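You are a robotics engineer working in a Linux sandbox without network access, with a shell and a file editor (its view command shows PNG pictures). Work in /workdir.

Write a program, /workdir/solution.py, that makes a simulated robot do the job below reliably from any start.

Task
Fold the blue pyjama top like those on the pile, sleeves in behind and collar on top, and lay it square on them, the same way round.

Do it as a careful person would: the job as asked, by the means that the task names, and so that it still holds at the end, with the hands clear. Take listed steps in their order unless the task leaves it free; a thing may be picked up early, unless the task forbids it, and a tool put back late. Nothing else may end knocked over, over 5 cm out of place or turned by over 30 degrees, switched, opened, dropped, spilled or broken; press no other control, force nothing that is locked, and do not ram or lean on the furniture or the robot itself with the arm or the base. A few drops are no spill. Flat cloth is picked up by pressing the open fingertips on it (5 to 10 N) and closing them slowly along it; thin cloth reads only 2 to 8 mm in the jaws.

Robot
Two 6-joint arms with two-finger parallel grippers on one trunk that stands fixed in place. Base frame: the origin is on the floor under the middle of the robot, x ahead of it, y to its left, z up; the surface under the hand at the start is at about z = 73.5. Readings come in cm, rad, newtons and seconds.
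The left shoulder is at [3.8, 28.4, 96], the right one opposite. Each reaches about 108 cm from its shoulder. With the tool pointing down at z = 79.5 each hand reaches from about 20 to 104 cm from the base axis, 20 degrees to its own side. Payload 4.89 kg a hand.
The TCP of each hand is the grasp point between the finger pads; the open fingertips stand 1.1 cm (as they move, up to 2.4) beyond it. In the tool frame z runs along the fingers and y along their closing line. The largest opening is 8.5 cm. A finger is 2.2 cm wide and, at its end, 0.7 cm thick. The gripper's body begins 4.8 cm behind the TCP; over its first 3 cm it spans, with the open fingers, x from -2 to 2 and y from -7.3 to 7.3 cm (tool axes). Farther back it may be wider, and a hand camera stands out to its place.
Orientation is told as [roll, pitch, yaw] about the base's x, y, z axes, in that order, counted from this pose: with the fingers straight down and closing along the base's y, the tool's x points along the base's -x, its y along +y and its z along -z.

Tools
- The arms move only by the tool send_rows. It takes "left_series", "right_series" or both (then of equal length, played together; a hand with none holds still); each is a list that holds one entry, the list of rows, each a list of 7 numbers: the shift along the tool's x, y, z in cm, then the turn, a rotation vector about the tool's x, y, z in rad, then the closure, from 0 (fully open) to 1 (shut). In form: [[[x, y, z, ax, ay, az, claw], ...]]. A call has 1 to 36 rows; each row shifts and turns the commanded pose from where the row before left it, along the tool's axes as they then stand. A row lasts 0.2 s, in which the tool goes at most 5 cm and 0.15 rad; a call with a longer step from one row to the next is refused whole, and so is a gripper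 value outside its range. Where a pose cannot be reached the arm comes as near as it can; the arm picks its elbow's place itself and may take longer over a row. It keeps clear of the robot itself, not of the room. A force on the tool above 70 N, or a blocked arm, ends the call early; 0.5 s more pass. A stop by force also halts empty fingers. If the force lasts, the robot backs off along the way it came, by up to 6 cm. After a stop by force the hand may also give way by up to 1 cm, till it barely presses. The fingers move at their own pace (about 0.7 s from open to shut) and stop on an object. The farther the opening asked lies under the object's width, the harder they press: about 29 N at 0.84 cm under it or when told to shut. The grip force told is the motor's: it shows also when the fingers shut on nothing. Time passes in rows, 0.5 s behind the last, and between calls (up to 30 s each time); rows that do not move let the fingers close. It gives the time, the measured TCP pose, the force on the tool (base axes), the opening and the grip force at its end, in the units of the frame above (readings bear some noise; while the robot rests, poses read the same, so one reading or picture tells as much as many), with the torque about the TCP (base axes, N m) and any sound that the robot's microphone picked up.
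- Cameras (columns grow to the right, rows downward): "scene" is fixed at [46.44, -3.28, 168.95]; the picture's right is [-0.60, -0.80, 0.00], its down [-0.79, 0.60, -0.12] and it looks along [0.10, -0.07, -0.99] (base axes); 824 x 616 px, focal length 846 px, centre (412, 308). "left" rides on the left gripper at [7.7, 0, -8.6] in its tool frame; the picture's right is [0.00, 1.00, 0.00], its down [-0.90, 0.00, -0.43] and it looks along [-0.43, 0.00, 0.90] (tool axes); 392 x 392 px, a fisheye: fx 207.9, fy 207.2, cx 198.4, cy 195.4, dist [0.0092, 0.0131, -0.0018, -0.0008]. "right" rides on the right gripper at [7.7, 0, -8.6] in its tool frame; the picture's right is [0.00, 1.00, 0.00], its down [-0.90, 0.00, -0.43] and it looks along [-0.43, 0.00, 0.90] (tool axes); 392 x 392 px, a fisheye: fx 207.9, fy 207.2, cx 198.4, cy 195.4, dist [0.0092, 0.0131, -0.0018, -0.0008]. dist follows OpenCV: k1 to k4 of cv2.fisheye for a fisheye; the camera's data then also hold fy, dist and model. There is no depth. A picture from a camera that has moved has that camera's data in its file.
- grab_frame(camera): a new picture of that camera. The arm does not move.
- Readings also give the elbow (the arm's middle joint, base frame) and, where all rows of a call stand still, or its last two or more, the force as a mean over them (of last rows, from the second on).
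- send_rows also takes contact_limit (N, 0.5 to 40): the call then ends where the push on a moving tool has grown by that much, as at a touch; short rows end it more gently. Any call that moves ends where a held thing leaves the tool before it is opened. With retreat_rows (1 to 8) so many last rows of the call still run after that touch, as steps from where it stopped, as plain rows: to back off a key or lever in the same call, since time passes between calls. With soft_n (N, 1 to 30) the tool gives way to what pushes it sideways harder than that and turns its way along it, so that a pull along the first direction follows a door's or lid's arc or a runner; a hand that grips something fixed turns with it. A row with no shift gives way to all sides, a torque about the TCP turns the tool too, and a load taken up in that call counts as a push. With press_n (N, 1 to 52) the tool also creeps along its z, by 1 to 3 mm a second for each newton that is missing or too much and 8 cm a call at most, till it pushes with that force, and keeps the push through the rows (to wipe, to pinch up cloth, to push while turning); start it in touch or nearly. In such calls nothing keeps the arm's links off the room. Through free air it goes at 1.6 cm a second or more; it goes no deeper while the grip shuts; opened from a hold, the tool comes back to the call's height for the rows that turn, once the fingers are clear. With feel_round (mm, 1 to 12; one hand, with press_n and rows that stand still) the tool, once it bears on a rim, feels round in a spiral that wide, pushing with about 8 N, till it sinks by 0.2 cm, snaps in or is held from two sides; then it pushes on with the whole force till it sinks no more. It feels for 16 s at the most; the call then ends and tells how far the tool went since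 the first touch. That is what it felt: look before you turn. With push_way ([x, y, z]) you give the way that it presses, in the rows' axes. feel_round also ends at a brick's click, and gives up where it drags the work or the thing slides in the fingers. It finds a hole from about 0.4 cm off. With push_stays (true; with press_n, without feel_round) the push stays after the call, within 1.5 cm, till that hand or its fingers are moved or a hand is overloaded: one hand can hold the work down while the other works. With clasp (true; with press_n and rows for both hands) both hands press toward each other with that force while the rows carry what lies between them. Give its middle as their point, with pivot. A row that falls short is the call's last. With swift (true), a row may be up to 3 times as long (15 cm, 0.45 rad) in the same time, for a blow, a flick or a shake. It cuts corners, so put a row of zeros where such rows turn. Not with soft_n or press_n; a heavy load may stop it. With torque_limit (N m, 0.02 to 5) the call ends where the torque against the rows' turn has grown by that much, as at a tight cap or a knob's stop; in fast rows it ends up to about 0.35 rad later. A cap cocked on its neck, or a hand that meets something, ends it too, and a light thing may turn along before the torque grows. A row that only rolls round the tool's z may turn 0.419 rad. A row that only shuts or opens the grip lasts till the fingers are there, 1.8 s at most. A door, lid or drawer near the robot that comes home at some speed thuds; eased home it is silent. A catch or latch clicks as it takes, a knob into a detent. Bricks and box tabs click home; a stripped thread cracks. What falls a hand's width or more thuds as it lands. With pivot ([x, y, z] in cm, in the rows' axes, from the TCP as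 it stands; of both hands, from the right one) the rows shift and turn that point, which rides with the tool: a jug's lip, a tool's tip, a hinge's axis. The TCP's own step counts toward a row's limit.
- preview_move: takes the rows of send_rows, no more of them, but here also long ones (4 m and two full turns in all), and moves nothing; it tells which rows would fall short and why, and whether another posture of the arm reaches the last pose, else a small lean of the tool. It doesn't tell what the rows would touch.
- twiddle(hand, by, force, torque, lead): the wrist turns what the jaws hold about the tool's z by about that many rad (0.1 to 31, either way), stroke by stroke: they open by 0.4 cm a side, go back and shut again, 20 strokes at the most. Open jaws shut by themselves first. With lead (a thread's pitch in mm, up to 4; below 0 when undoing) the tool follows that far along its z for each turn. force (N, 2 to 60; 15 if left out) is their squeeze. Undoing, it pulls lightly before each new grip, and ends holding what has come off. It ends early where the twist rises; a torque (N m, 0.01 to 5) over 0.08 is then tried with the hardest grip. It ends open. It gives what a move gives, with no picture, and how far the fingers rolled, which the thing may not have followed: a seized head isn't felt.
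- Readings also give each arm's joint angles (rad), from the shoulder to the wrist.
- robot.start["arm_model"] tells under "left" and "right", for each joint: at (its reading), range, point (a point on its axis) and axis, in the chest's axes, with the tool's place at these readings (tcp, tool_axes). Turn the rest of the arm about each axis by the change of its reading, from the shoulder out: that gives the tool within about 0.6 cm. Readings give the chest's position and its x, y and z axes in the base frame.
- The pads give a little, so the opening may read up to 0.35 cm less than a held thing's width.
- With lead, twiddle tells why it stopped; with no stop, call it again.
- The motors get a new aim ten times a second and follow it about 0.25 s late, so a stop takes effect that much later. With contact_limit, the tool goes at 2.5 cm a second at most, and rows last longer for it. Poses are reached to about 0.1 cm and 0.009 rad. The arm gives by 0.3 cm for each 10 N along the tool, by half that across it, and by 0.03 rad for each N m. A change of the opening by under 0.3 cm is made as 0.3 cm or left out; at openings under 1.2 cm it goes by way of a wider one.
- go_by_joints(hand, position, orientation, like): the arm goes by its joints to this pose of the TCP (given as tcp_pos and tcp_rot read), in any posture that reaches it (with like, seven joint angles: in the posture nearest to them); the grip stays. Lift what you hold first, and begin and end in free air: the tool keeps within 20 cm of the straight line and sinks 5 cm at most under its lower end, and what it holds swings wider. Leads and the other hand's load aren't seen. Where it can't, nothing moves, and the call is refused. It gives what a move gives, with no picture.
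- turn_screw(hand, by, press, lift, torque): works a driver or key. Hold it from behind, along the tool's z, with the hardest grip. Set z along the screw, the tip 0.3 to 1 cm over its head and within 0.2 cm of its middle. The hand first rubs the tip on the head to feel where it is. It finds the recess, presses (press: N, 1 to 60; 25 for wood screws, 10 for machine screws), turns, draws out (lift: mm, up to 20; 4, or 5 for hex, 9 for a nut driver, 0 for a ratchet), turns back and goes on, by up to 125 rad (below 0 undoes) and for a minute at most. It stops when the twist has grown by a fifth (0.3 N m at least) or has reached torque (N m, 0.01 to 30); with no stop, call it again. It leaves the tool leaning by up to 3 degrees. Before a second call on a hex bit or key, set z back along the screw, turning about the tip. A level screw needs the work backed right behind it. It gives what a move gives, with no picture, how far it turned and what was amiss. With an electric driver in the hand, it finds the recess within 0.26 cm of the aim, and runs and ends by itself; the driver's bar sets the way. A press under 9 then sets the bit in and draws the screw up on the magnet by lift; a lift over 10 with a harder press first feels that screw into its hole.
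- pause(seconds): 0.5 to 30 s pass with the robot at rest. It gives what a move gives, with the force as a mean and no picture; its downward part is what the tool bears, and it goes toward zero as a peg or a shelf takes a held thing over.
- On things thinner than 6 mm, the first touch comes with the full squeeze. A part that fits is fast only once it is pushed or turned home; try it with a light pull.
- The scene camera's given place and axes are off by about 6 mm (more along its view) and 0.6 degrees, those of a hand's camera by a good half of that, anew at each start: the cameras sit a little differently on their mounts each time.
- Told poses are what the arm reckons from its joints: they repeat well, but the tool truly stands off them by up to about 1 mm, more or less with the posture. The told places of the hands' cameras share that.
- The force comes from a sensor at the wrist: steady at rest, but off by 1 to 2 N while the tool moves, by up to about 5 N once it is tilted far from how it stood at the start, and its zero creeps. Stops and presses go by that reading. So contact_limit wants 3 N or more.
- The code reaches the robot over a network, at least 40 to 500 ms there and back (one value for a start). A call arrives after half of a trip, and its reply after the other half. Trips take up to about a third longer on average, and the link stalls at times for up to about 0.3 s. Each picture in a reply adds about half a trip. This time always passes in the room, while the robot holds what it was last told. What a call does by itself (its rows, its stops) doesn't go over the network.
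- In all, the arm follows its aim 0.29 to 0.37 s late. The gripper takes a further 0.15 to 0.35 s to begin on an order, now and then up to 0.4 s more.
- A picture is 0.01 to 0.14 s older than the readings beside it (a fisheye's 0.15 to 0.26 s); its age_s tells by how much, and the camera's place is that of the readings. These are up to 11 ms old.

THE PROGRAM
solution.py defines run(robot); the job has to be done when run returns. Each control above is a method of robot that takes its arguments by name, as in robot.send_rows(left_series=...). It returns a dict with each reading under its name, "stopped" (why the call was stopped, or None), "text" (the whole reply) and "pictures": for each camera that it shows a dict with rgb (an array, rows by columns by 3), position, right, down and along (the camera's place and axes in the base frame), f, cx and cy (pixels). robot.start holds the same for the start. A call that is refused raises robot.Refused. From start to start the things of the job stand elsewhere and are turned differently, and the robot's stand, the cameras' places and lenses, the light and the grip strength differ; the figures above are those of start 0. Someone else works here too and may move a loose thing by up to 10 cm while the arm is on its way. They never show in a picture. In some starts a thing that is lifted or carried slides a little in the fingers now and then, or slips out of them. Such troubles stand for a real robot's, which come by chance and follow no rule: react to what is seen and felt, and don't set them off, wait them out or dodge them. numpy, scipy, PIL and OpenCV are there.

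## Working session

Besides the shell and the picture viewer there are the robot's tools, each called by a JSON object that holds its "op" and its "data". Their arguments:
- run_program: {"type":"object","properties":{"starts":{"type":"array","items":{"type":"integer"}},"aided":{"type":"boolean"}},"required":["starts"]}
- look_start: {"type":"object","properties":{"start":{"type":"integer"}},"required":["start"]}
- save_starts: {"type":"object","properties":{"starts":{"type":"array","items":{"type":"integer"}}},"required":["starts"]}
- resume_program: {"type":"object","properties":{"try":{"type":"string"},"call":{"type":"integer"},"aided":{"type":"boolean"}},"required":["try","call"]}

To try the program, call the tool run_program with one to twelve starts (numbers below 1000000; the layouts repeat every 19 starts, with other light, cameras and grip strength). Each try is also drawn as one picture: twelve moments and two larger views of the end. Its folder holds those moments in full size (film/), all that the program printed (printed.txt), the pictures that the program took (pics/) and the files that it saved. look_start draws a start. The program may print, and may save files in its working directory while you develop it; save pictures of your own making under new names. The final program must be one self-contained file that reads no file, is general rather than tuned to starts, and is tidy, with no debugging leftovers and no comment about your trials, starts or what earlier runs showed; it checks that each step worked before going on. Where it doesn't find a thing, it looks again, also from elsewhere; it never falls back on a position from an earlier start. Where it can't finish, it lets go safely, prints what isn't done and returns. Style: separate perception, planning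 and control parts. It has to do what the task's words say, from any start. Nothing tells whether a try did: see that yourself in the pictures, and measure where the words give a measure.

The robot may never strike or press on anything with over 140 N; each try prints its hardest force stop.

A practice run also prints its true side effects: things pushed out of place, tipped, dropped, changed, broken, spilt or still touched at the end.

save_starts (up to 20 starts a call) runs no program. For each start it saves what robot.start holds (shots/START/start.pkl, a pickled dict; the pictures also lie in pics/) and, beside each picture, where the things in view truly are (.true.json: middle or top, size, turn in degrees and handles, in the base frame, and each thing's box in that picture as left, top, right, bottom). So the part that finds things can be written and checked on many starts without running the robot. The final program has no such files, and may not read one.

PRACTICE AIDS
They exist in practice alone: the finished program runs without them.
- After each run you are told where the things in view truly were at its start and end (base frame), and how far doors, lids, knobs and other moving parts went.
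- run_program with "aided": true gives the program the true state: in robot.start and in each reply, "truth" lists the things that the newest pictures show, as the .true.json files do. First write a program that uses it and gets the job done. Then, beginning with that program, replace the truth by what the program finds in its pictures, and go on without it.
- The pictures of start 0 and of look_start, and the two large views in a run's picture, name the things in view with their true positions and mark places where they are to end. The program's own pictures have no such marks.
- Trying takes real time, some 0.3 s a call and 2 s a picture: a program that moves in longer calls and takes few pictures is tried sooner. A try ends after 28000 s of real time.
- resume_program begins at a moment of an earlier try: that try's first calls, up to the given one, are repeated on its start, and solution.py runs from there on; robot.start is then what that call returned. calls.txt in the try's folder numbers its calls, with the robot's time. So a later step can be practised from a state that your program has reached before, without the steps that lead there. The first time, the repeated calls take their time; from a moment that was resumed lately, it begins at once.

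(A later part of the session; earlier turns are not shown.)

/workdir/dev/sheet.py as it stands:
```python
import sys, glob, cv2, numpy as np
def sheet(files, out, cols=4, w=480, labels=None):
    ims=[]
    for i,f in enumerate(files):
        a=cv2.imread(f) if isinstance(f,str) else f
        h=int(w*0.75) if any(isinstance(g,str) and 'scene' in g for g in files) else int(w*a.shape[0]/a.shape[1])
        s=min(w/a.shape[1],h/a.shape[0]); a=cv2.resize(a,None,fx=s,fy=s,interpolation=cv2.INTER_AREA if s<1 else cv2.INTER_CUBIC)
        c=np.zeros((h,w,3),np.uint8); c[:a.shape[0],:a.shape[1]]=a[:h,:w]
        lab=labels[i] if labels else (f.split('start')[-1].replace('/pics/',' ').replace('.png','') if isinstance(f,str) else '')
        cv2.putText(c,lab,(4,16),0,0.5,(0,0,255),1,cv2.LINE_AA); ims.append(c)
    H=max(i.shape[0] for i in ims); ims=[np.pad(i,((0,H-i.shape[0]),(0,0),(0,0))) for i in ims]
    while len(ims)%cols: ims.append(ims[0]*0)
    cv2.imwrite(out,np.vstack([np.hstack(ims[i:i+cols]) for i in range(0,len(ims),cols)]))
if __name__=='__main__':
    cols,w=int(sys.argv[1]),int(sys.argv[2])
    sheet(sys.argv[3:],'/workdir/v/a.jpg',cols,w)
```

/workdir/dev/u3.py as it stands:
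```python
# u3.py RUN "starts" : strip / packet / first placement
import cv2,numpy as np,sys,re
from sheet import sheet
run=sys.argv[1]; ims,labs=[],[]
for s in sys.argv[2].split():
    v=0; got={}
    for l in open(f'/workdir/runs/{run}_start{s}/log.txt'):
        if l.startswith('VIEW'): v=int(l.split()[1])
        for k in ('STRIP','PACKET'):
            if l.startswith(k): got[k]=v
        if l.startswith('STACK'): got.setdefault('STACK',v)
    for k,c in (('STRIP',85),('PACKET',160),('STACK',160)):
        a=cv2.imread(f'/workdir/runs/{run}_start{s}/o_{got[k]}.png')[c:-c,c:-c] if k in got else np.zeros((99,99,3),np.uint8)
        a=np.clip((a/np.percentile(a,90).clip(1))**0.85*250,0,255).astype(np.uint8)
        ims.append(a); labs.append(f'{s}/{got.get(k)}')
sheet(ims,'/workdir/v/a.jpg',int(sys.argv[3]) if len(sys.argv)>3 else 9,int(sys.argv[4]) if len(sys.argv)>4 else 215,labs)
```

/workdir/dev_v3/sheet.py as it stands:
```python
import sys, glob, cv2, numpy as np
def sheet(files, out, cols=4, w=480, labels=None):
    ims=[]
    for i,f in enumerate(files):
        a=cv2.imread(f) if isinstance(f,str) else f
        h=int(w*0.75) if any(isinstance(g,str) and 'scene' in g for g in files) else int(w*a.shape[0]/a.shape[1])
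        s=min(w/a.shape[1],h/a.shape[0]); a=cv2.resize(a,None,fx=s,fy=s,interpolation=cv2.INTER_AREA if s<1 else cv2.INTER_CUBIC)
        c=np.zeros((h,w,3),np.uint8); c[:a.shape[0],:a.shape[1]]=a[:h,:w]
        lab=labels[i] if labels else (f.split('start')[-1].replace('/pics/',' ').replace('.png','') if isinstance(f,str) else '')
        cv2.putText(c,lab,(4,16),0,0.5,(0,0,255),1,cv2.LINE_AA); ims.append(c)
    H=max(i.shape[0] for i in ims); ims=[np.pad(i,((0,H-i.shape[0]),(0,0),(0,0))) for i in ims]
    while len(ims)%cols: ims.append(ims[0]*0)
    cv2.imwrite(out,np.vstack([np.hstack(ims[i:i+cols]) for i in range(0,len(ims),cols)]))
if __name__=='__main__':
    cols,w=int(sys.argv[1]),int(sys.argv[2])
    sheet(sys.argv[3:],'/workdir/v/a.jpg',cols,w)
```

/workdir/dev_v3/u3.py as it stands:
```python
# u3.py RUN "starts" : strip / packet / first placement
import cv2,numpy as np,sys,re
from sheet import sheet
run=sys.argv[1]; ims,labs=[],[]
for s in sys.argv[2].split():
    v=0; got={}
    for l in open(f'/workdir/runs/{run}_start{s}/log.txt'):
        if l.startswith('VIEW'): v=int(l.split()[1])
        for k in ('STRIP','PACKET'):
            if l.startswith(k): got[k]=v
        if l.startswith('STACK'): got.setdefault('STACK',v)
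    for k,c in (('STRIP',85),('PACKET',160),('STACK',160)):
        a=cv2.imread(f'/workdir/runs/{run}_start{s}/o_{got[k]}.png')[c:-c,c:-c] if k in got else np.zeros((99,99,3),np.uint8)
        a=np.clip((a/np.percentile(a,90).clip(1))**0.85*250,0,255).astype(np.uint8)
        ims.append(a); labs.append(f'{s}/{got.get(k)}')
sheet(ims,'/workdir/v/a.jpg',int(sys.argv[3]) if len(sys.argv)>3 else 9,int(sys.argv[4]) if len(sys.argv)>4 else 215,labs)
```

```bash
cd /workdir/dev; for s in 22 28 30 31 33 35 36 37 34 38 29 27; do echo == $s; grep -E "^(MOUNT|PILE|FLAT|STRIP|PACKET|TOW|STACK|Trying|Not)|SHORT" /workdir/runs/020_start$s/log.txt | sed 's/ \[(\[.*//' | cut -c1-190; done
```

```text
== 22
MOUNT 4 [-0.07  0.12 -0.03 -0.11 -0.37  0.1   0.54] 77.10
PILE [ 50.71 -60.88] 1.2 22.5 x 18.5 top 77.9
FLAT [ 39.8  -26.69] 0.03 L 27.9 w 30.6 flat 0.508 marks 2 [25.6  20.78] [ 24.71 -25.01]
FLAT [ 28.49 -27.24] -0.01 L 42.0 w 31.4 flat 0.938 marks 0 [30.51 22.52] [ 35.07 -17.84]
FLAT [ 28.   -16.32] -0.04 L 41.1 w 31.0 flat 0.929 marks 0 [30.9  22.99] [ 33.01 -19.16]
FLAT [ 28.2  -26.92] -0.02 L 41.3 w 31.0 flat 0.934 marks 0 [30.39 23.46] [ 33.73 -18.49]
FLAT [ 28.   -16.64] -0.01 L 41.4 w 30.9 flat 0.938 marks 0 [30.66 23.42] [ 26.93 -22.  ]
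STRIP [ 27.28 -16.62] -0.04 L 42.2 w 18.1
PACKET [ 52.78 -17.44] 3.13 L 23.4 w 18.4 marks [10.44 -0.21] []
PILE [ 50.78 -60.95] -0.7 22.4 x 18.5 top 77.9
TOW cost 5.81 n 89 [  0.96   1.47   2.81   7.15  18.05  43.05  81.03 106.08] lever 34.2
STACK union [-11.29  -9.15] [11.27 10.01] ('miss 0.3', array([ 0.01, -0.18]), 'turn -0.6')
== 28
MOUNT 4 [ 0.12  0.2   0.05  0.14  0.05 -0.18  0.6 ] 77.03
PILE [ 56.14 -63.34] -17.4 22.7 x 18.8 top 77.8
FLAT [ 36.4  -22.71] 0.00 L 26.7 w 30.8 flat 0.497 marks 3 [25.29 18.99] [ 24.48 -24.01]
FLAT [ 25.37 -25.62] 0.01 L 42.2 w 31.3 flat 0.946 marks 0 [30.46 21.7 ] [ 34.44 -18.74]
FLAT [ 23.31 -14.96] -0.03 L 42.1 w 31.2 flat 0.953 marks 0 [31.6  22.55] [ 33.92 -20.  ]
FLAT [ 24.59 -24.56] -0.04 L 42.6 w 31.1 flat 0.956 marks 0 [31.77 22.59] [ 34.96 -19.12]
FLAT [ 23.77 -14.46] -0.01 L 43.1 w 31.1 flat 0.961 marks 0 [32.81 22.57] [ 33.62 -20.22]
FLAT [ 25.36 -25.33] -0.02 L 42.5 w 31.3 flat 0.961 marks 0 [32.29 22.63] [ 30.57 -20.8 ]
FLAT [ 23.58 -13.85] -0.03 L 43.2 w 31.2 flat 0.962 marks 0 [32.79 22.79] [ 31.72 -23.86]
STRIP [ 23.39 -14.16] -0.05 L 43.4 w 18.8
PACKET [ 49.62 -16.42] 3.02 L 24.5 w 19.5 marks [11.99  0.18] []
PILE [ 56.14 -63.36] -17.5 22.7 x 18.8 top 77.8
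TOW cost 9.38 n 93 [  3.85   5.89  11.13  27.65  48.88  70.74  98.47 117.66] lever 34.9
STACK union [-13.65  -9.62] [11.38 12.24] ('miss 4.2', array([-1.14,  0.9 ]), 'turn 10.0')
== 30
MOUNT 4 [ 0.09  0.14  0.11  0.23 -0.44  0.03  1.08] 77.06
PILE [ 63.25 -69.22] 0.8 22.7 x 18.7 top 77.9
FLAT [ 47.89 -25.71] 0.09 L 27.0 w 31.0 flat 0.509 marks 3 [24.43 19.97] [ 23.41 -24.12]
FLAT [ 36.79 -29.09] 0.10 L 42.8 w 31.6 flat 0.931 marks 0 [31.9  20.27] [ 35.16 -17.67]
FLAT [ 34.39 -19.22] 0.08 L 43.1 w 31.5 flat 0.958 marks 0 [33.24 21.65] [ 29.12 -22.56]
FLAT [ 36.59 -29.5 ] 0.12 L 42.9 w 31.5 flat 0.958 marks 0 [33.03 21.96] [ 29.24 -23.51]
FLAT [ 35.58 -17.8 ] 0.08 L 43.1 w 31.7 flat 0.958 marks 0 [32.61 22.33] [ 31.23 -24.92]
STRIP [ 35.16 -18.05] 0.06 L 43.4 w 18.4
PACKET [ 57.38 -15.87] -3.03 L 24.0 w 18.8 marks [11.24 -0.3 ] []
PILE [ 63.28 -69.24] 0.8 22.6 x 18.7 top 77.9
TOW cost 5.27 n 104 [ 0.82  1.26  2.4   6.11 15.46 37.06 69.98 91.41] lever 34.1
STACK union [-11.22  -9.29] [11.87 10.63] ('miss 0.4', array([0.06, 0.3 ]), 'turn -0.4')
== 31
MOUNT 4 [ 0.14 -0.    0.    0.05 -0.04 -0.14  1.79] 77.10
PILE [ 56.64 -54.4 ] 15.4 22.8 x 18.8 top 77.9
FLAT [ 52.64 -21.79] 0.11 L 27.1 w 30.5 flat 0.499 marks 3 [26.32 19.1 ] [ 22.93 -24.2 ]
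FLAT [ 41.7  -24.72] 0.06 L 41.7 w 31.1 flat 0.892 marks 0 [30.12 19.11] [ 34.94 -16.65]
FLAT [ 38.51 -14.71] 0.03 L 41.9 w 30.9 flat 0.934 marks 0 [29.62 20.92] [ 29.16 -22.08]
FLAT [ 40.78 -25.17] 0.10 L 42.3 w 31.0 flat 0.944 marks 0 [30.19 21.15] [ 32.54 -21.73]
FLAT [ 40.08 -14.2 ] 0.08 L 42.4 w 31.3 flat 0.953 marks 0 [30.22 21.12] [ 32.37 -22.02]
FLAT [ 41.64 -25.03] 0.08 L 42.5 w 31.3 flat 0.955 marks 0 [30.65 21.11] [ 29.99 -22.19]
FLAT [ 39.94 -14.25] 0.09 L 42.6 w 31.4 flat 0.955 marks 0 [30.18 21.1 ] [ 30.08 -22.48]
STRIP [ 39.69 -14.54] 0.07 L 42.8 w 18.6
  mv t=230.7 w=1242 n=19  | l [81.44 -4.2  85.87 -1.5  -0.19 -0.  ] g0.4 F[-0.1, 0.6, -0.3] | r [ 81.78 -19.08  85.57   1.64  -0.     0.01] g0.0 F[-0.8, 0.5, 0.0] SHORT ['stopped in row 5 (r
STRIP [ 45.99 -12.26] 0.10 L 41.6 w 18.7
PACKET [ 62.75 -11.53] -3.10 L 21.5 w 18.7 marks [10.35 -0.16] ['its front is not all on top']
PILE [ 56.71 -54.36] 15.4 22.7 x 18.8 top 77.9
TOW cost 9.56 n 75 [  0.82   1.26   2.42   6.15  15.56  38.12  80.58 106.14] lever 37.3
STACK union [-10.75  -9.69] [11.17 11.  ] ('miss 1.5', array([ 0.14, -0.01]), 'turn 5.6')
== 33
MOUNT 4 [ 0.17 -0.13 -0.07  0.17  0.06 -0.01 -0.49] 77.07
PILE [ 41.54 -55.11] 20.7 22.7 x 18.8 top 77.9
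FLAT [ 34.77 -25.84] 0.11 L 27.6 w 30.4 flat 0.516 marks 3 [25.56 20.65] [ 23.31 -23.16]
FLAT [ 23.22 -30.53] 0.16 L 43.0 w 30.9 flat 0.929 marks 0 [32.95 20.92] [ 35.43 -17.57]
FLAT [ 22.58 -18.8 ] 0.06 L 42.8 w 31.1 flat 0.959 marks 0 [33.37 22.73] [ 33.22 -18.33]
FLAT [ 24.23 -29.59] 0.13 L 42.7 w 30.8 flat 0.948 marks 0 [33.74 22.2 ] [ 35.96 -17.83]
FLAT [ 22.71 -18.63] 0.07 L 42.8 w 30.8 flat 0.955 marks 0 [33.36 22.55] [ 28.77 -19.84]
FLAT [ 24.17 -29.37] 0.13 L 42.6 w 31.0 flat 0.951 marks 0 [33.67 21.89] [ 32.45 -19.29]
FLAT [ 22.96 -18.61] 0.08 L 42.8 w 30.9 flat 0.964 marks 0 [33.26 22.75] [ 30.11 -23.75]
STRIP [ 22.54 -19.12] 0.05 L 43.4 w 18.6
  mv t=251.3 w=1430 n=20  | l [66.18 -9.45 85.5  -1.52  0.   -0.  ] g0.44 F[0.3, 0.3, 0.2] | r [ 66.14 -24.5   85.62   1.62   0.01  -0.  ] g0.0 F[0.3, -0.5, 0.8] SHORT ['stopped in row 5 (ri
STRIP [ 28.8  -17.21] 0.07 L 41.0 w 18.9
PACKET [ 49.7  -15.06] -3.12 L 20.5 w 18.8 marks [11.7  -0.41] ['its front is not all on top']
PILE [ 41.56 -55.13] 20.5 22.7 x 18.8 top 77.9
TOW cost 14.68 n 72 [ -0.53  -0.82  -1.55  -3.77   6.6   33.75  77.04 106.14] lever 39.0
STACK union [-11.2   -9.28] [12.47 11.39] ('miss 2.4', array([0.28, 0.4 ]), 'turn 7.7')
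== 35
MOUNT 4 [ 0.32  0.06 -0.04  0.03 -0.29 -0.13  0.22] 77.07
PILE [ 53.08 -63.9 ] -14.3 22.4 x 18.5 top 77.9
FLAT [ 42.6  -33.87] -0.00 L 30.3 w 30.8 flat 0.571 marks 2 [25.35 20.14] [ 28.06 -23.85]
FLAT [ 32.59 -35.29] 0.08 L 41.8 w 31.0 flat 0.927 marks 0 [30.67 21.  ] [ 34.43 -17.86]
FLAT [ 29.59 -24.51] 0.07 L 42.1 w 30.9 flat 0.940 marks 0 [31.44 21.51] [ 33.27 -19.73]
FLAT [ 31.77 -34.82] 0.08 L 42.2 w 31.0 flat 0.937 marks 0 [31.32 21.73] [ 34.58 -19.08]
FLAT [ 30.69 -24.51] 0.09 L 42.3 w 31.2 flat 0.951 marks 0 [31.85 21.88] [ 31.97 -20.51]
FLAT [ 31.8  -35.54] 0.11 L 42.4 w 31.0 flat 0.946 marks 0 [31.96 21.79] [ 33.75 -20.66]
FLAT [ 30.77 -24.25] 0.08 L 42.2 w 31.1 flat 0.946 marks 0 [31.65 21.81] [ 33.49 -20.87]
STRIP [ 30.25 -24.29] 0.05 L 42.8 w 17.8
PACKET [ 52.89 -22.76] -3.06 L 23.0 w 18.5 marks [10.92  0.35] []
PILE [ 53.13 -63.91] -14.1 22.4 x 18.5 top 77.9
TOW cost 16.61 n 76 [  6.93  10.59  19.92  47.45  68.56  86.01 113.07 136.2 ] lever 34.8
STACK union [-13.36  -8.53] [10.14 13.13] ('miss 4.9', array([-1.82,  1.27]), 'turn 10.5')
== 36
MOUNT 4 [ 0.07 -0.18 -0.09  0.16 -0.24 -0.02 -0.11] 77.01
PILE [ 55.09 -51.1 ] -2.5 22.7 x 18.7 top 77.8
FLAT [ 53.3  -21.56] 0.10 L 27.9 w 30.5 flat 0.505 marks 2 [25.25 20.57] [ 23.54 -23.07]
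FLAT [ 42.24 -25.09] 0.14 L 42.9 w 31.6 flat 0.928 marks 0 [32.85 18.5 ] [ 31.47 -20.08]
FLAT [ 40.79 -14.69] 0.10 L 42.9 w 31.7 flat 0.937 marks 0 [33.32 18.15] [ 31.51 -25.27]
FLAT [ 42.01 -25.06] 0.08 L 43.0 w 31.5 flat 0.950 marks 0 [32.58 19.17] [ 32.37 -24.54]
FLAT [ 41.28 -14.5 ] 0.12 L 43.2 w 31.4 flat 0.937 marks 0 [32.75 18.56] [ 32.   -24.86]
FLAT [ 42.61 -24.96] 0.07 L 43.1 w 31.5 flat 0.946 marks 0 [31.26 19.59] [ 32.32 -24.6 ]
FLAT [ 41.38 -15.03] 0.12 L 42.9 w 31.5 flat 0.941 marks 0 [33.17 19.18] [ 31.65 -24.96]
STRIP [ 41.   -15.55] 0.09 L 43.3 w 18.5
  mv t=242.9 w=1377 n=1  | l [78.91 -4.44 78.45 -1.48  0.09  0.01] g0.0 F[-0.8, -0.3, -0.6] SHORT ['stopped in row 1 (left hand): the held thing left the tool; the commanded pose is now the 
PACKET [ 64.1  -12.08] -3.04 L 24.1 w 19.0 marks [12.1   0.09] []
PILE [ 55.14 -51.12] -2.6 22.7 x 18.7 top 77.8
TOW cost 7.17 n 87 [  0.86   1.32   2.49   6.32  15.99  39.1   82.12 107.89] lever 34.5
STACK union [-12.08  -9.12] [12.16 11.14] ('miss 1.5', array([-0.15,  0.45]), 'turn 3.8')
== 37
MOUNT 4 [ 0.23  0.06 -0.03 -0.    0.19 -0.13 -0.09] 77.08
PILE [ 69.85 -93.78] 6.9 22.7 x 18.7 top 77.9
FLAT [ 47.2  -32.04] -0.01 L 28.9 w 31.0 flat 0.535 marks 2 [27.03 20.47] [ 25.41 -24.74]
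FLAT [ 37.8  -21.79] -0.02 L 42.9 w 31.2 flat 0.950 marks 0 [32.74 23.06] [ 30.63 -20.59]
FLAT [ 37.92 -33.22] 0.02 L 41.8 w 31.4 flat 0.948 marks 0 [31.07 24.54] [ 30.56 -21.26]
FLAT [ 37.94 -22.39] 0.02 L 41.8 w 31.2 flat 0.958 marks 0 [30.49 22.62] [ 29.63 -23.17]
STRIP [ 38.17 -22.83] -0.01 L 41.6 w 18.6
  mv t=232.7 w=1230 n=20  | l [ 75.53 -15.66  85.22  -0.69  -0.44   0.24] g0.23 F[-0.2, 0.4, -1.6] | r [ 74.99 -30.76  85.24   1.56   0.01  -0.  ] g0.0 F[0.2, -0.2, -0.9] SHORT ['stopped in 
STRIP [ 38.69 -22.35] 0.02 L 42.8 w 18.8
PACKET [ 62.55 -19.28] -3.03 L 24.2 w 18.5 marks [11.81 -0.37] []
PILE [ 69.86 -93.78] 7.1 22.7 x 18.7 top 77.9
TOW cost 15.85 n 105 [ 4.18  6.41 12.15 29.96 45.15 54.34 65.36 74.6 ] lever 33.4
STACK union [-12.54  -9.58] [11.26 10.73] ('miss 1.2', array([-0.45,  0.18]), 'turn 2.8')
== 34
MOUNT 4 [-0.01 -0.01 -0.11 -0.05 -0.14  0.02  0.21] 77.10
PILE [ 65.52 -72.11] -15.0 22.9 x 18.8 top 77.9
FLAT [ 50.59 -25.71] -0.06 L 27.7 w 30.7 flat 0.526 marks 3 [23.63 21.11] [ 23.97 -22.95]
FLAT [ 38.91 -28.79] -0.04 L 42.7 w 31.4 flat 0.949 marks 0 [31.43 23.59] [ 35.38 -17.49]
FLAT [ 37.99 -18.47] -0.03 L 42.6 w 31.4 flat 0.964 marks 0 [32.5 23.1] [ 32.07 -20.53]
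FLAT [ 38.05 -29.47] 0.01 L 42.9 w 31.2 flat 0.970 marks 0 [32.81 23.1 ] [ 32.91 -20.7 ]
FLAT [ 38.   -18.77] 0.00 L 43.0 w 30.8 flat 0.965 marks 0 [32.41 23.55] [ 29.98 -22.45]
STRIP [ 37.73 -19.33] -0.02 L 43.2 w 18.4
PACKET [ 61.6  -17.91] -3.11 L 24.5 w 19.4 marks [12.26 -0.53] []
PILE [ 65.45 -72.14] -14.8 22.7 x 18.7 top 77.9
TOW cost 11.93 n 99 [  1.85   2.84   5.43  13.75  33.97  72.34  98.32 109.53] lever 34.6
STACK union [-11.9  -10.02] [11.72  9.84] ('miss 1.8', array([ 0.07, -0.58]), 'turn -4.8')
== 38
MOUNT 4 [ 0.15  0.35 -0.04 -0.02 -0.18  0.02 -0.75] 77.16
PILE [ 72.11 -53.47] 10.2 22.6 x 18.8 top 78.0
FLAT [ 51.49 -30.33] 0.88 L 33.2 w 23.0 flat 0.470 marks 0 [25.96 13.65] [ 19.36 -17.11]
FLAT [ 45.25 -19.88] 0.15 L 42.2 w 34.6 flat 0.704 marks 0 [23.24 16.17] [ 29.57 -19.38]
FLAT [50.9  -3.63] -1.32 L 40.9 w 26.5 flat 0.767 marks 0 [29.35 25.53] [ 26.59 -19.22]
FLAT [ 40.1 -18.6] -0.04 L 42.3 w 30.8 flat 0.902 marks 0 [31.79 18.31] [ 33.88 -18.44]
FLAT [38.59 -8.28] -0.02 L 42.5 w 30.9 flat 0.929 marks 0 [32.83 18.17] [ 31.5  -23.07]
FLAT [ 39.41 -18.7 ] -0.01 L 42.6 w 30.9 flat 0.936 marks 0 [32.49 18.48] [ 31.92 -23.53]
FLAT [38.75 -8.48] -0.01 L 43.5 w 30.9 flat 0.931 marks 0 [34.54 18.1 ] [ 32.99 -23.51]
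FLAT [ 40.  -18.5] -0.01 L 43.0 w 31.0 flat 0.947 marks 0 [28.43 22.13] [ 32.99 -23.64]
FLAT [38.53 -8.32] -0.02 L 43.4 w 31.0 flat 0.942 marks 0 [29.11 22.66] [ 33.66 -23.45]
STRIP [38.74 -8.91] -0.04 L 43.3 w 18.0
  mv t=287.6 w=1740 n=3  | l [80.4  -3.4  78.69 -1.61  0.06 -0.  ] g3.6 F[-2.5, -0.3, 3.4] | r [ 78.67 -17.64  76.89   1.53   0.1   -0.01] g3.19 F[-0.2, 0.2, -0.1] SHORT ['stopped in row 3 (
PACKET [62.88 -8.12] 3.10 L 24.5 w 19.0 marks [12.22  0.52] []
PILE [ 72.12 -54.32] 9.6 22.5 x 19.3 top 78.0
TOW cost 6.07 n 88 [  1.19   1.82   3.49   8.86  22.27  51.31  83.14 101.36] lever 34.0
STACK union [-12.17  -9.32] [11.64 10.84] ('miss 1.2', array([-0.6 , -0.66]), 'turn -1.1')
== 29
MOUNT 4 [-0.21 -0.05  0.05  0.21 -0.38  0.19  0.59] 77.04
PILE [ 41.49 -53.8 ] -26.5 22.7 x 18.7 top 77.8
FLAT [ 33.2  -24.21] 0.01 L 27.7 w 30.9 flat 0.512 marks 2 [25.83 20.33] [ 25.53 -25.07]
FLAT [ 22.4  -25.37] 0.02 L 42.5 w 31.2 flat 0.911 marks 0 [30.01 18.95] [ 34.82 -18.76]
FLAT [ 21.81 -14.92] -0.03 L 42.7 w 31.4 flat 0.943 marks 0 [32.41 19.32] [ 30.71 -22.75]
FLAT [ 22.44 -25.18] 0.01 L 42.4 w 30.9 flat 0.940 marks 0 [31.91 19.35] [ 32.6  -22.06]
FLAT [ 22.6  -14.72] -0.02 L 42.5 w 31.4 flat 0.946 marks 0 [31.86 19.88] [ 32.79 -21.71]
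FLAT [ 23.27 -24.33] -0.03 L 42.7 w 30.6 flat 0.945 marks 0 [31.89 19.79] [ 32.07 -22.03]
FLAT [ 22.6 -14.8] -0.00 L 42.6 w 31.6 flat 0.952 marks 0 [32.4  19.81] [ 32.01 -24.19]
STRIP [ 22.3  -15.38] -0.02 L 43.0 w 18.4
PACKET [ 49.87 -14.46] -3.10 L 22.9 w 18.8 marks [9.97 0.14] []
PILE [ 41.51 -53.88] -27.2 22.7 x 18.7 top 77.8
TOW cost 7.83 n 100 [  1.1    1.68   3.19   8.1   20.41  48.02  87.58 113.16] lever 35.6
STACK union [-12.13  -8.73] [11.07 11.91] ('miss 2.9', array([-0.5,  0.9]), 'turn 7.1')
== 27
MOUNT 4 [-0.03  0.03  0.01  0.2  -0.17 -0.    0.69] 77.11
PILE [ 54.22 -74.26] -32.0 22.8 x 18.7 top 77.9
FLAT [ 45.   -31.34] -0.01 L 27.5 w 30.8 flat 0.522 marks 3 [24.63 20.75] [ 23.81 -25.06]
FLAT [ 34.   -33.87] 0.01 L 42.2 w 31.2 flat 0.927 marks 0 [31.56 19.01] [ 33.65 -18.81]
FLAT [ 33.16 -22.87] -0.03 L 41.9 w 30.9 flat 0.939 marks 0 [31.43 19.88] [ 29.44 -24.6 ]
FLAT [ 33.25 -33.19] 0.03 L 41.7 w 30.7 flat 0.931 marks 0 [31.21 20.21] [ 29.37 -24.95]
FLAT [ 33.25 -22.51] -0.02 L 42.1 w 30.8 flat 0.944 marks 0 [31.37 20.89] [ 31.01 -24.73]
FLAT [ 33.18 -33.32] -0.02 L 42.7 w 30.9 flat 0.956 marks 0 [31.58 21.2 ] [ 32.54 -24.19]
FLAT [ 33.2  -22.38] 0.00 L 43.0 w 30.8 flat 0.952 marks 0 [32.09 21.24] [ 32.5  -24.36]
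STRIP [ 33.  -22.8] -0.01 L 43.5 w 18.8
PACKET [ 58.73 -22.43] 3.13 L 23.8 w 19.0 marks [11.51 -0.08] []
PILE [ 54.26 -74.28] -31.9 22.8 x 18.7 top 77.9
TOW cost 6.23 n 113 [  1.05   1.61   3.08   7.83  19.75  46.52  85.77 108.13] lever 34.8
STACK union [-12.21  -9.38] [11.54 10.93] ('miss 1.9', array([-0.55,  0.44]), 'turn 4.5')
```

```bash
cd /workdir/dev; python3 u3.py 020 "22 28 30 31 33 35 36 37 34 38 29 27"; python3 u7.py 020 "22 28 30 31 33 35 36 37 34 38 29 27"
```

```text
22 marks 6 6 print vs packet frame 1.6 box 0.7 | print vs pile -1.3 logged turn -0.6
28 marks 6 6 print vs packet frame 1.3 box -0.5 | print vs pile 11.8 logged turn 10.0
30 marks 6 6 print vs packet frame 4.3 box -0.4 | print vs pile 2.5 logged turn -0.4
31 marks 6 6 print vs packet frame -6.4 box -2.4 | print vs pile 0.7 logged turn 5.6
33 marks 6 6 print vs packet frame -2.3 box -1.2 | print vs pile 5.3 logged turn 7.7
35 marks 6 6 print vs packet frame -3.0 box -0.1 | print vs pile 7.5 logged turn 10.5
36 marks 6 6 print vs packet frame 2.1 box -0.1 | print vs pile 5.4 logged turn 3.8
37 marks 6 6 print vs packet frame 1.5 box 0.6 | print vs pile 2.7 logged turn 2.8
34 marks 6 6 print vs packet frame 5.8 box 1.8 | print vs pile 1.0 logged turn -4.8
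38 marks 6 6 print vs packet frame 3.9 box 3.8 | print vs pile 2.5 logged turn -1.1
29 marks 6 6 print vs packet frame 0.2 box -0.1 | print vs pile 6.8 logged turn 7.1
27 marks 6 6 print vs packet frame 0.2 box 0.7 | print vs pile 5.7 logged turn 4.5
```

View /workdir/v/a.jpg

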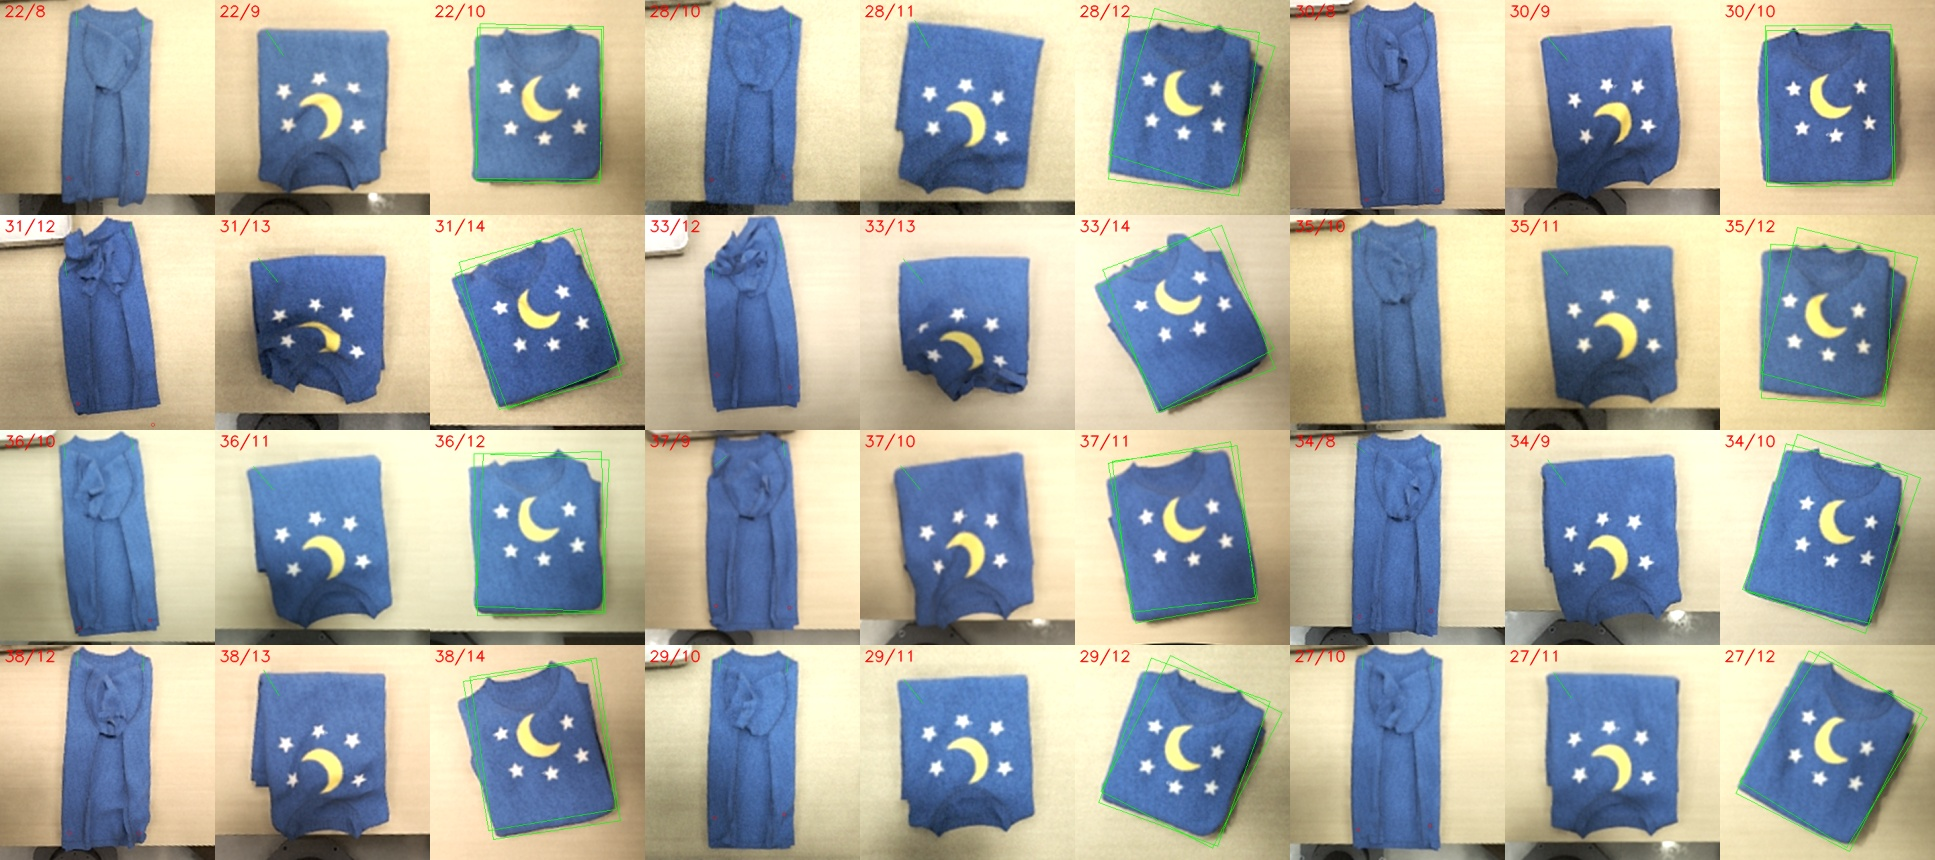

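```bash
cd /workdir/dev; for s in 22 28 30 31 33 35 36 37 34 38 29 27; do echo $s $(grep -E "^TRUE" /workdir/runs/020_start$s/log.txt | sed 's/.*corners/corners/'); done; for s in 31 33 37 36 38 22; do echo == $s; awk '/^STRIP/{n++} n==1' /workdir/runs/020_start$s/log.txt | head -12 | grep -v VIEW | cut -c1-330; done
```

```text
22 corners [-10.7 -7.9] [10.2 -9.1] [9.6 9.7] [-11.1 9.9] neck [11.1 0.5] 77.8 own [5.8 7.2] [ 5.3 -0.7] [ 0.2 -0.9] [0.6 6.5] top 81.2
28 corners [11.25 -5.49] [ 6.39 13.33] [-14.35 8.9 ] [-9.94 -9.54] neck [9.9 4.16] 78.3 own [2.18 7.54] [ 3.45 -0.25] [1.21 0.5 ] [2.15 0.49] top 81.0
30 corners [-10.55 -8.42] [10.84 -9.19] [ 9.68 10.23] [-11.02 10.19] neck [11.32 0.9 ] 77.8 own [6.71 6.28] [ 5.23 -3.79] [2.12 1.36] [-0.12 -1.3 ] top 81.4
31 corners [-9.09 -8.84] [11.01 -6.59] [ 9.8 11.34] [-10.75 10.05] neck [11.76 1.83] 77.5 own [7.59 6.87] [ 7.28 -1.46] [-1.14 -0.71] [1.28 4.11] top 81.2
33 corners [-9.15 -8.49] [12.76 -4.15] [10.42 12.07] [-11.48 9.44] neck [12.56 2.03] 76.8 own [5.38 8.43] [ 5.87 -1.72] [-1.82 2.52] [ 4.55 -0.14] top 81.0
35 corners [-9.59 -8.68] [10.3 -4.95] [ 6.24 13.82] [-13.82 8.72] neck [9.03 4.72] 77.8 own [ 3.09 10.35] [4.88 1.94] [1.1 6.77] [-1.62 7.74] top 80.8
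36 corners [-10.4 -8.77] [11.59 -5.2 ] [ 9.5 11.74] [-12.41 8.67] neck [11.4 3.1] 77.8 own [4.35 7.26] [ 3.97 -2.06] [ 0.78 -2.17] [ 3.77 -1.87] top 81.1
37 corners [-11. -9.26] [10.88 -8.09] [ 8.8 10.88] [-12.27 9.7 ] neck [10.6 1.44] 77.8 own [4.24 6.47] [ 3.53 -2.21] [2.89 4.74] [ 0.85 -1.13] top 80.7
34 corners [11.14 -8.71] [10.02 9.73] [-11.4 10.09] [-11.67 -8.61] neck [11.54 0.19] 77.8 own [5.28 6.18] [ 3.75 -3.96] [1.79 2.97] [ 0.93 -0.78] top 81.2
38 corners [-10.77 -8.66] [12.69 -3.46] [ 9.05 11.6 ] [-11.83 9.5 ] neck [11.01 1.41] 77.8 own [4.88 8.68] [ 5.12 -2.63] [-0.39 3.52] [ 4.1 -0.93] top 81.7
29 corners [10.65 -7.03] [ 7.28 12.58] [-12.5 8.67] [-10. -7.68] neck [10.18 2.72] 77.8 own [6.74 7.48] [ 7.16 -0.62] [-0.49 0.09] [ 1.84 -0.75] top 80.9
27 corners [11.35 -7.41] [ 8.94 11.36] [-12.59 9.58] [-10.41 -9.57] neck [10.7 2.32] 77.8 own [4.96 8.29] [ 4.56 -1.63] [ 0.03 -1.75] [ 3.14 -1.81] top 81.0
== 31
STRIP [ 39.69 -14.54] 0.07 L 42.8 w 18.6
PLAN twists 1 cost 0.31
  mv t=224.7 w=1181 n=18  | l [79.36 -4.3  83.38 -1.5   0.   -0.  ] g3.2 F[-0.4, 0.4, -0.1] | r [ 79.77 -19.19  83.39   1.64   0.09   0.01] g3.2 F[-0.7, 0.7, 0.1] 
  mv t=226.2 w=1188 n=3  | l [79.47 -4.34 76.64 -1.5   0.08  0.01] g3.16 F[-2.6, 1.6, 5.9] | r [ 79.76 -19.29  76.34   1.65   0.09   0.01] g3.2 F[-0.6, 0.4, 0.5] 
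  mv t=227.5 w=1200 n=3 {'press_n': 7.0} | l [79.46 -4.35 76.63 -1.5   0.08  0.01] g3.2 F[-1.3, 0.5, 7.2] | r [ 79.8  -19.28  76.17   1.64   0.09   0.01] g3.2 F[-0.8, -0.7, 7.8] 
  mv t=229.2 w=1219 n=2 {'press_n': 7.0} | l [77.85 -4.42 76.44 -1.5   0.08  0.01] g0.52 F[-0.3, 0.3, 1.5] | r [ 78.21 -19.39  76.27   1.64   0.09  -0.  ] g0.56 F[-0.9, -0.3, 7.9] 
  mv t=230.7 w=1242 n=19  | l [81.44 -4.2  85.87 -1.5  -0.19 -0.  ] g0.4 F[-0.1, 0.6, -0.3] | r [ 81.78 -19.08  85.57   1.64  -0.     0.01] g0.0 F[-0.8, 0.5, 0.0] SHORT ['stopped in row 5 (right hand): the held thing left the tool; the commanded pose is now the measured one']
  mv t=232.3 w=1267 n=5  | l [77.87 -4.46 76.92 -1.5   0.09  0.01] g0.4 F[-2.6, -0.9, 12.2] | r [ 78.23 -19.37  76.4    1.64   0.09   0.01] g0.0 F[-0.4, 0.7, -0.9] 
  mv t=234.0 w=1294 n=2  | l [77.37 -4.47 76.8  -1.5   0.08  0.  ] g1.88 F[0.9, -0.1, 9.7] | r [ 77.63 -19.43  76.36   1.64   0.09   0.01] g1.8 F[-0.2, 0.5, -0.3] 
  mv t=235.1 w=1307 n=2  | l [76.5  -4.49 79.77 -1.5   0.09  0.  ] g1.8 F[-0.4, 0.1, -1.0] | r [ 77.   -19.46  79.85   1.64   0.09   0.01] g1.8 F[-0.6, 0.7, -0.6] 
  mv t=239.6 w=1328 n=19  | l [ 38.13  40.1  113.49  -0.     0.     0.  ] g8.52 F[-0.1, -0.5, -0.5] | r [ 55.26 -13.77 103.54  -0.     0.    -0.01] g8.52 F[-0.4, 0.4, -0.3] 
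  mv t=241.9 w=1332 n=7  | l [ 38.02  40.03 113.51   0.01   0.     0.  ] g8.52 F[-0.3, -0.2, -0.2] | r [ 68.58 -10.37 105.53   0.01  -0.    -0.  ] g8.52 F[-0.7, 0.2, -0.3] 
== 33
STRIP [ 22.54 -19.12] 0.05 L 43.4 w 18.6
PLAN twists 1 cost 1.07
  mv t=242.9 w=1315 n=17  | l [63.01 -9.67 83.47 -1.52  0.09  0.01] g3.25 F[0.0, -0.2, 0.5] | r [ 63.04 -24.63  83.41   1.62   0.09   0.01] g3.17 F[0.8, -0.2, 0.8] 
  mv t=244.5 w=1324 n=3  | l [62.9  -9.54 76.38 -1.52  0.09  0.01] g3.25 F[0.7, 0.0, 0.3] | r [ 63.02 -24.72  76.47   1.62   0.09   0.  ] g3.17 F[0.0, 0.3, 1.1] 
  mv t=245.9 w=1345 n=3 {'press_n': 7.0} | l [62.89 -9.53 76.   -1.52  0.09  0.01] g3.25 F[1.0, 1.3, 8.8] | r [ 62.95 -24.66  76.15   1.62   0.09   0.  ] g3.17 F[0.5, -0.2, 3.2] 
  mv t=247.3 w=1363 n=3 {'press_n': 7.0} | l [62.88 -9.53 76.01 -1.52  0.09  0.01] g3.25 F[1.5, 1.0, 6.5] | r [ 62.96 -24.66  76.13   1.62   0.09  -0.  ] g3.17 F[-0.1, -0.6, 6.1] 
  mv t=249.5 w=1402 n=2 {'press_n': 7.0} | l [61.28 -9.62 76.12 -1.52  0.09  0.01] g0.47 F[0.8, -0.6, 8.2] | r [ 61.43 -24.75  76.27   1.62   0.09  -0.  ] g0.47 F[-0.1, -0.9, 8.6] 
  mv t=251.3 w=1430 n=20  | l [66.18 -9.45 85.5  -1.52  0.   -0.  ] g0.44 F[0.3, 0.3, 0.2] | r [ 66.14 -24.5   85.62   1.62   0.01  -0.  ] g0.0 F[0.3, -0.5, 0.8] SHORT ['stopped in row 5 (right hand): the held thing left the tool; the commanded pose is now the measured one']
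  mv t=253.1 w=1457 n=5  | l [61.37 -9.65 76.82 -1.52  0.09  0.01] g0.44 F[-0.1, 0.9, 11.0] | r [ 61.34 -24.74  76.37   1.62   0.09   0.  ] g0.0 F[-0.1, -0.6, 0.8] 
  mv t=254.2 w=1476 n=2  | l [60.83 -9.7  76.74 -1.52  0.09  0.01] g1.92 F[1.7, 0.3, 8.5] | r [ 60.75 -24.75  76.38   1.62   0.09   0.  ] g1.79 F[0.2, -0.1, 1.1] 
  mv t=256.1 w=1499 n=2  | l [60.03 -9.74 79.87 -1.52  0.09  0.  ] g1.79 F[0.4, 0.3, 0.1] | r [ 60.03 -24.65  79.82   1.62   0.09   0.01] g1.79 F[0.0, 0.1, -0.1] 
  mv t=260.5 w=1524 n=18  | l [ 38.21  40.13 113.41  -0.     0.     0.  ] g8.53 F[0.5, 0.1, 0.4] | r [ 38.16 -18.61 103.5    0.     0.    -0.  ] g8.53 F[0.4, -0.3, 0.3] 
== 37
STRIP [ 38.17 -22.83] -0.01 L 41.6 w 18.6
PLAN twists 1 cost inf
PLAN twists 5 cost 2.80
  mv t=223.8 w=1156 n=19  | l [ 75.27 -13.9   83.45  -0.69  -0.31   0.33] g3.24 F[-0.9, 0.8, -0.5] | r [ 76.67 -30.79  83.43   1.56   0.09   0.  ] g3.16 F[-0.2, -0.1, -0.2] 
  mv t=225.9 w=1163 n=3  | l [ 75.65 -13.7   76.55  -0.68  -0.31   0.33] g3.24 F[-0.8, 0.4, 0.2] | r [ 76.56 -30.72  76.41   1.56   0.09   0.  ] g3.2 F[0.2, 0.0, 0.0] 
  mv t=227.5 w=1177 n=3 {'press_n': 7.0} | l [ 75.84 -13.95  76.2   -0.68  -0.31   0.33] g3.24 F[-0.9, 1.7, 4.7] | r [ 76.54 -30.73  76.04   1.56   0.09   0.  ] g3.2 F[0.4, -1.3, 9.7] 
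  mv t=229.1 w=1190 n=3 {'press_n': 7.0} | l [ 75.85 -13.94  76.19  -0.68  -0.31   0.33] g3.24 F[-1.5, 1.7, 5.9] | r [ 76.51 -30.72  76.06   1.56   0.09   0.  ] g3.2 F[0.8, -0.9, 5.9] 
  mv t=231.2 w=1211 n=2 {'press_n': 7.0} | l [ 74.91 -15.25  76.32  -0.68  -0.31   0.33] g0.23 F[-0.3, 0.9, 7.6] | r [ 74.94 -30.66  76.21   1.56   0.09   0.  ] g0.47 F[0.7, -0.7, 7.1] 
  mv t=232.7 w=1230 n=20  | l [ 75.53 -15.66  85.22  -0.69  -0.44   0.24] g0.23 F[-0.2, 0.4, -1.6] | r [ 74.99 -30.76  85.24   1.56   0.01  -0.  ] g0.0 F[0.2, -0.2, -0.9] SHORT ['stopped in row 4 (right hand): the held thing left the tool; the commanded pose is now the measured one']
  mv t=234.2 w=1250 n=3  | l [ 74.63 -14.97  76.69  -0.68  -0.32   0.33] g0.23 F[0.7, 1.4, 5.5] | r [ 75.02 -30.68  76.46   1.56   0.09  -0.  ] g0.0 F[0.2, -0.8, -0.1] 
  mv t=236.2 w=1276 n=2  | l [ 74.02 -14.99  76.68  -0.68  -0.32   0.33] g1.83 F[0.8, 1.0, 4.1] | r [ 74.39 -30.68  76.4    1.56   0.09  -0.  ] g1.79 F[-0.1, -0.5, 0.2] 
  mv t=237.6 w=1291 n=2  | l [ 71.91 -13.81  79.57  -0.68  -0.32   0.33] g1.83 F[0.1, 0.0, -0.8] | r [ 73.73 -30.67  79.88   1.56   0.09  -0.  ] g1.79 F[0.0, -0.6, -0.7] 
== 36
STRIP [ 41.   -15.55] 0.09 L 43.3 w 18.5
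PLAN twists 1 cost 0.39
  mv t=236.9 w=1301 n=18  | l [80.43 -4.46 83.41 -1.48 -0.    0.  ] g3.24 F[-0.2, -0.2, 0.2] | r [ 81.92 -19.12  83.37   1.67   0.09   0.01] g3.24 F[-0.5, -0.6, 0.2] 
  mv t=238.5 w=1309 n=3  | l [80.61 -4.41 76.82 -1.48  0.08  0.  ] g4.08 F[0.2, -2.3, 6.7] | r [ 81.93 -19.14  76.39   1.67   0.09   0.  ] g3.24 F[-0.9, -0.7, 0.3] 
  mv t=239.8 w=1326 n=3 {'press_n': 7.0} | l [80.57 -4.41 76.71 -1.48  0.09  0.01] g4.12 F[0.7, -2.1, 6.6] | r [ 81.95 -19.15  76.04   1.67   0.08   0.  ] g3.28 F[-0.6, -0.3, 8.5] 
  mv t=241.4 w=1353 n=2 {'press_n': 7.0} | l [78.88 -4.43 76.45 -1.48  0.09  0.01] g0.0 F[-0.5, 0.3, 0.8] | r [ 80.37 -19.31  76.17   1.67   0.08   0.01] g0.4 F[-0.9, 0.4, 8.8] 
  mv t=242.9 w=1377 n=1  | l [78.91 -4.44 78.45 -1.48  0.09  0.01] g0.0 F[-0.8, -0.3, -0.6] SHORT ['stopped in row 1 (left hand): the held thing left the tool; the commanded pose is now the measured one']
  mv t=244.2 w=1394 n=3  | l [79.85 -4.41 78.33 -1.48  0.09  0.01] g3.16 F[-1.5, 0.0, 0.7] 
  mv t=245.3 w=1407 n=2  | l [79.91 -4.34 76.74 -1.48  0.09  0.01] g3.16 F[-2.5, 1.1, 6.5] 
  mv t=246.6 w=1425 n=3 {'press_n': 7.0} | l [79.94 -4.34 76.73 -1.48  0.08  0.01] g3.12 F[-3.5, 1.6, 7.7] 
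  mv t=248.6 w=1454 n=2 {'press_n': 7.0} | l [78.27 -4.52 76.44 -1.48  0.09  0.01] g0.44 F[-0.3, 0.0, 1.9] 
  mv t=253.1 w=1528 n=19  | l [41.66 -7.56 77.8  -1.48 -0.7  -0.06] g0.4 F[1.3, -1.0, 1.1] | r [ 43.58 -23.02  77.84   1.66  -0.5    0.01] g0.28 F[1.1, 0.3, 1.9] 
== 38
STRIP [38.74 -8.91] -0.04 L 43.3 w 18.0
PLAN twists 1 cost 0.38
  mv t=285.7 w=1733 n=18  | l [80.09 -3.07 83.31 -1.61  0.   -0.  ] g3.24 F[0.0, -0.5, 0.6] | r [ 78.82 -17.67  83.36   1.53   0.09   0.  ] g3.19 F[-1.3, 0.3, 0.3] 
  mv t=287.6 w=1740 n=3  | l [80.4  -3.4  78.69 -1.61  0.06 -0.  ] g3.6 F[-2.5, -0.3, 3.4] | r [ 78.67 -17.64  76.89   1.53   0.1   -0.01] g3.19 F[-0.2, 0.2, -0.1] SHORT ['stopped in row 3 (left hand): the force on the tool passed its limit at 70 N (the readings are from after the stop); the commanded pose is now the measured on
  mv t=289.9 w=1758 n=3 {'press_n': 7.0} | l [80.33 -3.39 78.55 -1.61  0.06  0.  ] g3.53 F[-2.3, -1.1, 5.2] | r [ 78.64 -17.65  76.12   1.53   0.09  -0.01] g3.24 F[-0.4, -0.2, 7.5] 
  mv t=291.6 w=1774 n=2 {'press_n': 7.0} | l [78.81 -3.28 78.34 -1.61  0.06  0.  ] g0.0 F[0.5, -0.5, 0.0] | r [ 77.06 -17.6   76.27   1.53   0.09  -0.  ] g0.6 F[-0.8, -0.2, 8.7] 
  mv t=292.6 w=1784 n=1  | l [78.73 -3.34 80.3  -1.61  0.06  0.  ] g0.0 F[0.3, -0.2, -0.6] 
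  mv t=293.9 w=1796 n=3  | l [79.24 -3.14 78.36 -1.61  0.09 -0.  ] g3.19 F[0.3, -0.7, -0.1] 
  mv t=295.1 w=1807 n=2  | l [79.27 -3.32 76.74 -1.61  0.08 -0.  ] g3.12 F[-3.0, 0.3, 6.3] 
  mv t=296.4 w=1819 n=3 {'press_n': 7.0} | l [79.29 -3.33 76.72 -1.61  0.08 -0.  ] g3.12 F[-3.8, 1.2, 7.6] 
  mv t=298.2 w=1834 n=2 {'press_n': 7.0} | l [77.64 -3.25 76.53 -1.61  0.09 -0.  ] g0.48 F[-0.3, -1.1, 1.9] 
  mv t=302.8 w=1869 n=19  | l [41.61 -1.29 77.68 -1.61 -0.7   0.03] g0.36 F[1.0, 1.3, 1.9] | r [ 41.55 -16.64  77.51   1.54  -0.69   0.02] g0.53 F[-0.4, 0.2, -1.3] 
== 22
STRIP [ 27.28 -16.62] -0.04 L 42.2 w 18.1
PLAN twists 1 cost 0.74
  mv t=199.6 w=1065 n=18  | l [ 66.87 -10.8   83.26  -1.61   0.09  -0.01] g3.15 F[-0.6, 0.1, 0.2] | r [ 65.93 -25.35  83.35   1.54   0.1   -0.  ] g3.15 F[0.3, 0.0, 0.6] 
  mv t=201.2 w=1074 n=3  | l [ 67.13 -10.81  76.38  -1.61   0.09  -0.01] g3.15 F[-0.4, 0.1, 0.6] | r [ 66.1  -25.23  76.37   1.54   0.09   0.  ] g3.15 F[0.2, -0.4, 1.6] 
  mv t=202.5 w=1089 n=3 {'press_n': 7.0} | l [ 67.15 -10.81  76.27  -1.61   0.08  -0.  ] g3.21 F[-0.2, 0.9, 7.0] | r [ 66.06 -25.22  76.15   1.54   0.09   0.  ] g3.15 F[0.0, -0.6, 4.0] 
  mv t=203.8 w=1105 n=3 {'press_n': 7.0} | l [ 67.15 -10.81  76.27  -1.61   0.08  -0.  ] g3.21 F[-0.2, 0.8, 6.6] | r [ 66.1  -25.22  76.12   1.53   0.08   0.  ] g3.21 F[-1.0, -0.4, 6.9] 
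  mv t=205.8 w=1134 n=2 {'press_n': 7.0} | l [ 65.53 -10.81  76.32  -1.61   0.09   0.  ] g0.45 F[-0.4, -1.2, 6.9] | r [ 64.45 -25.16  76.22   1.54   0.08  -0.  ] g0.36 F[-0.5, 0.0, 8.0] 
  mv t=210.5 w=1190 n=20  | l [31.94 -9.08 77.47 -1.61 -0.69  0.02] g0.39 F[-0.4, -1.0, 2.1] | r [ 33.19 -24.04  77.68   1.54  -0.18   0.18] g0.33 F[0.0, 1.1, 0.8] 
  mv t=211.6 w=1204 n=2  | l [31.44 -9.07 77.46 -1.61 -0.69  0.02] g1.8 F[-0.5, 0.5, 1.5] | r [ 32.65 -24.02  77.57   1.54  -0.17   0.18] g1.8 F[-0.2, -0.1, 0.2] 
  mv t=213.0 w=1217 n=3  | l [28.07 -8.91 80.09 -1.61 -0.7   0.03] g1.8 F[-0.6, 0.7, 1.5] | r [ 30.94 -23.4   81.11   1.54  -0.18   0.18] g1.8 F[-0.7, -0.3, -0.7] 
  mv t=217.5 w=1226 n=19  | l [ 37.88  40.   113.58   0.     0.     0.  ] g8.52 F[-0.7, -0.5, 0.3] | r [ 42.89 -17.1  103.5   -0.     0.     0.  ] g8.52 F[-0.5, -0.3, 0.4] 
```

```bash
cd /workdir/dev; python3 - <<'E'
import cv2,numpy as np
from sheet import sheet
ims,labs=[],[]
for s in (31,33,37,36,38,22,28,30,35,34,29,27):
    v=0
    for l in open(f'/workdir/runs/020_start{s}/log.txt'):
        if l.startswith('VIEW'): v=int(l.split()[1])
        if l.startswith('STRIP'): break
    a=cv2.imread(f'/workdir/runs/020_start{s}/o_{v}.png')[50:330,180:460]
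    a=np.clip((a/np.percentile(a,90).clip(1))**0.75*250,0,255).astype(np.uint8)
    ims.append(a); labs.append(f'{s}/{v}')
sheet(ims,'/workdir/v/a.jpg',4,480,labs)
E
```

```text
(no output)
```

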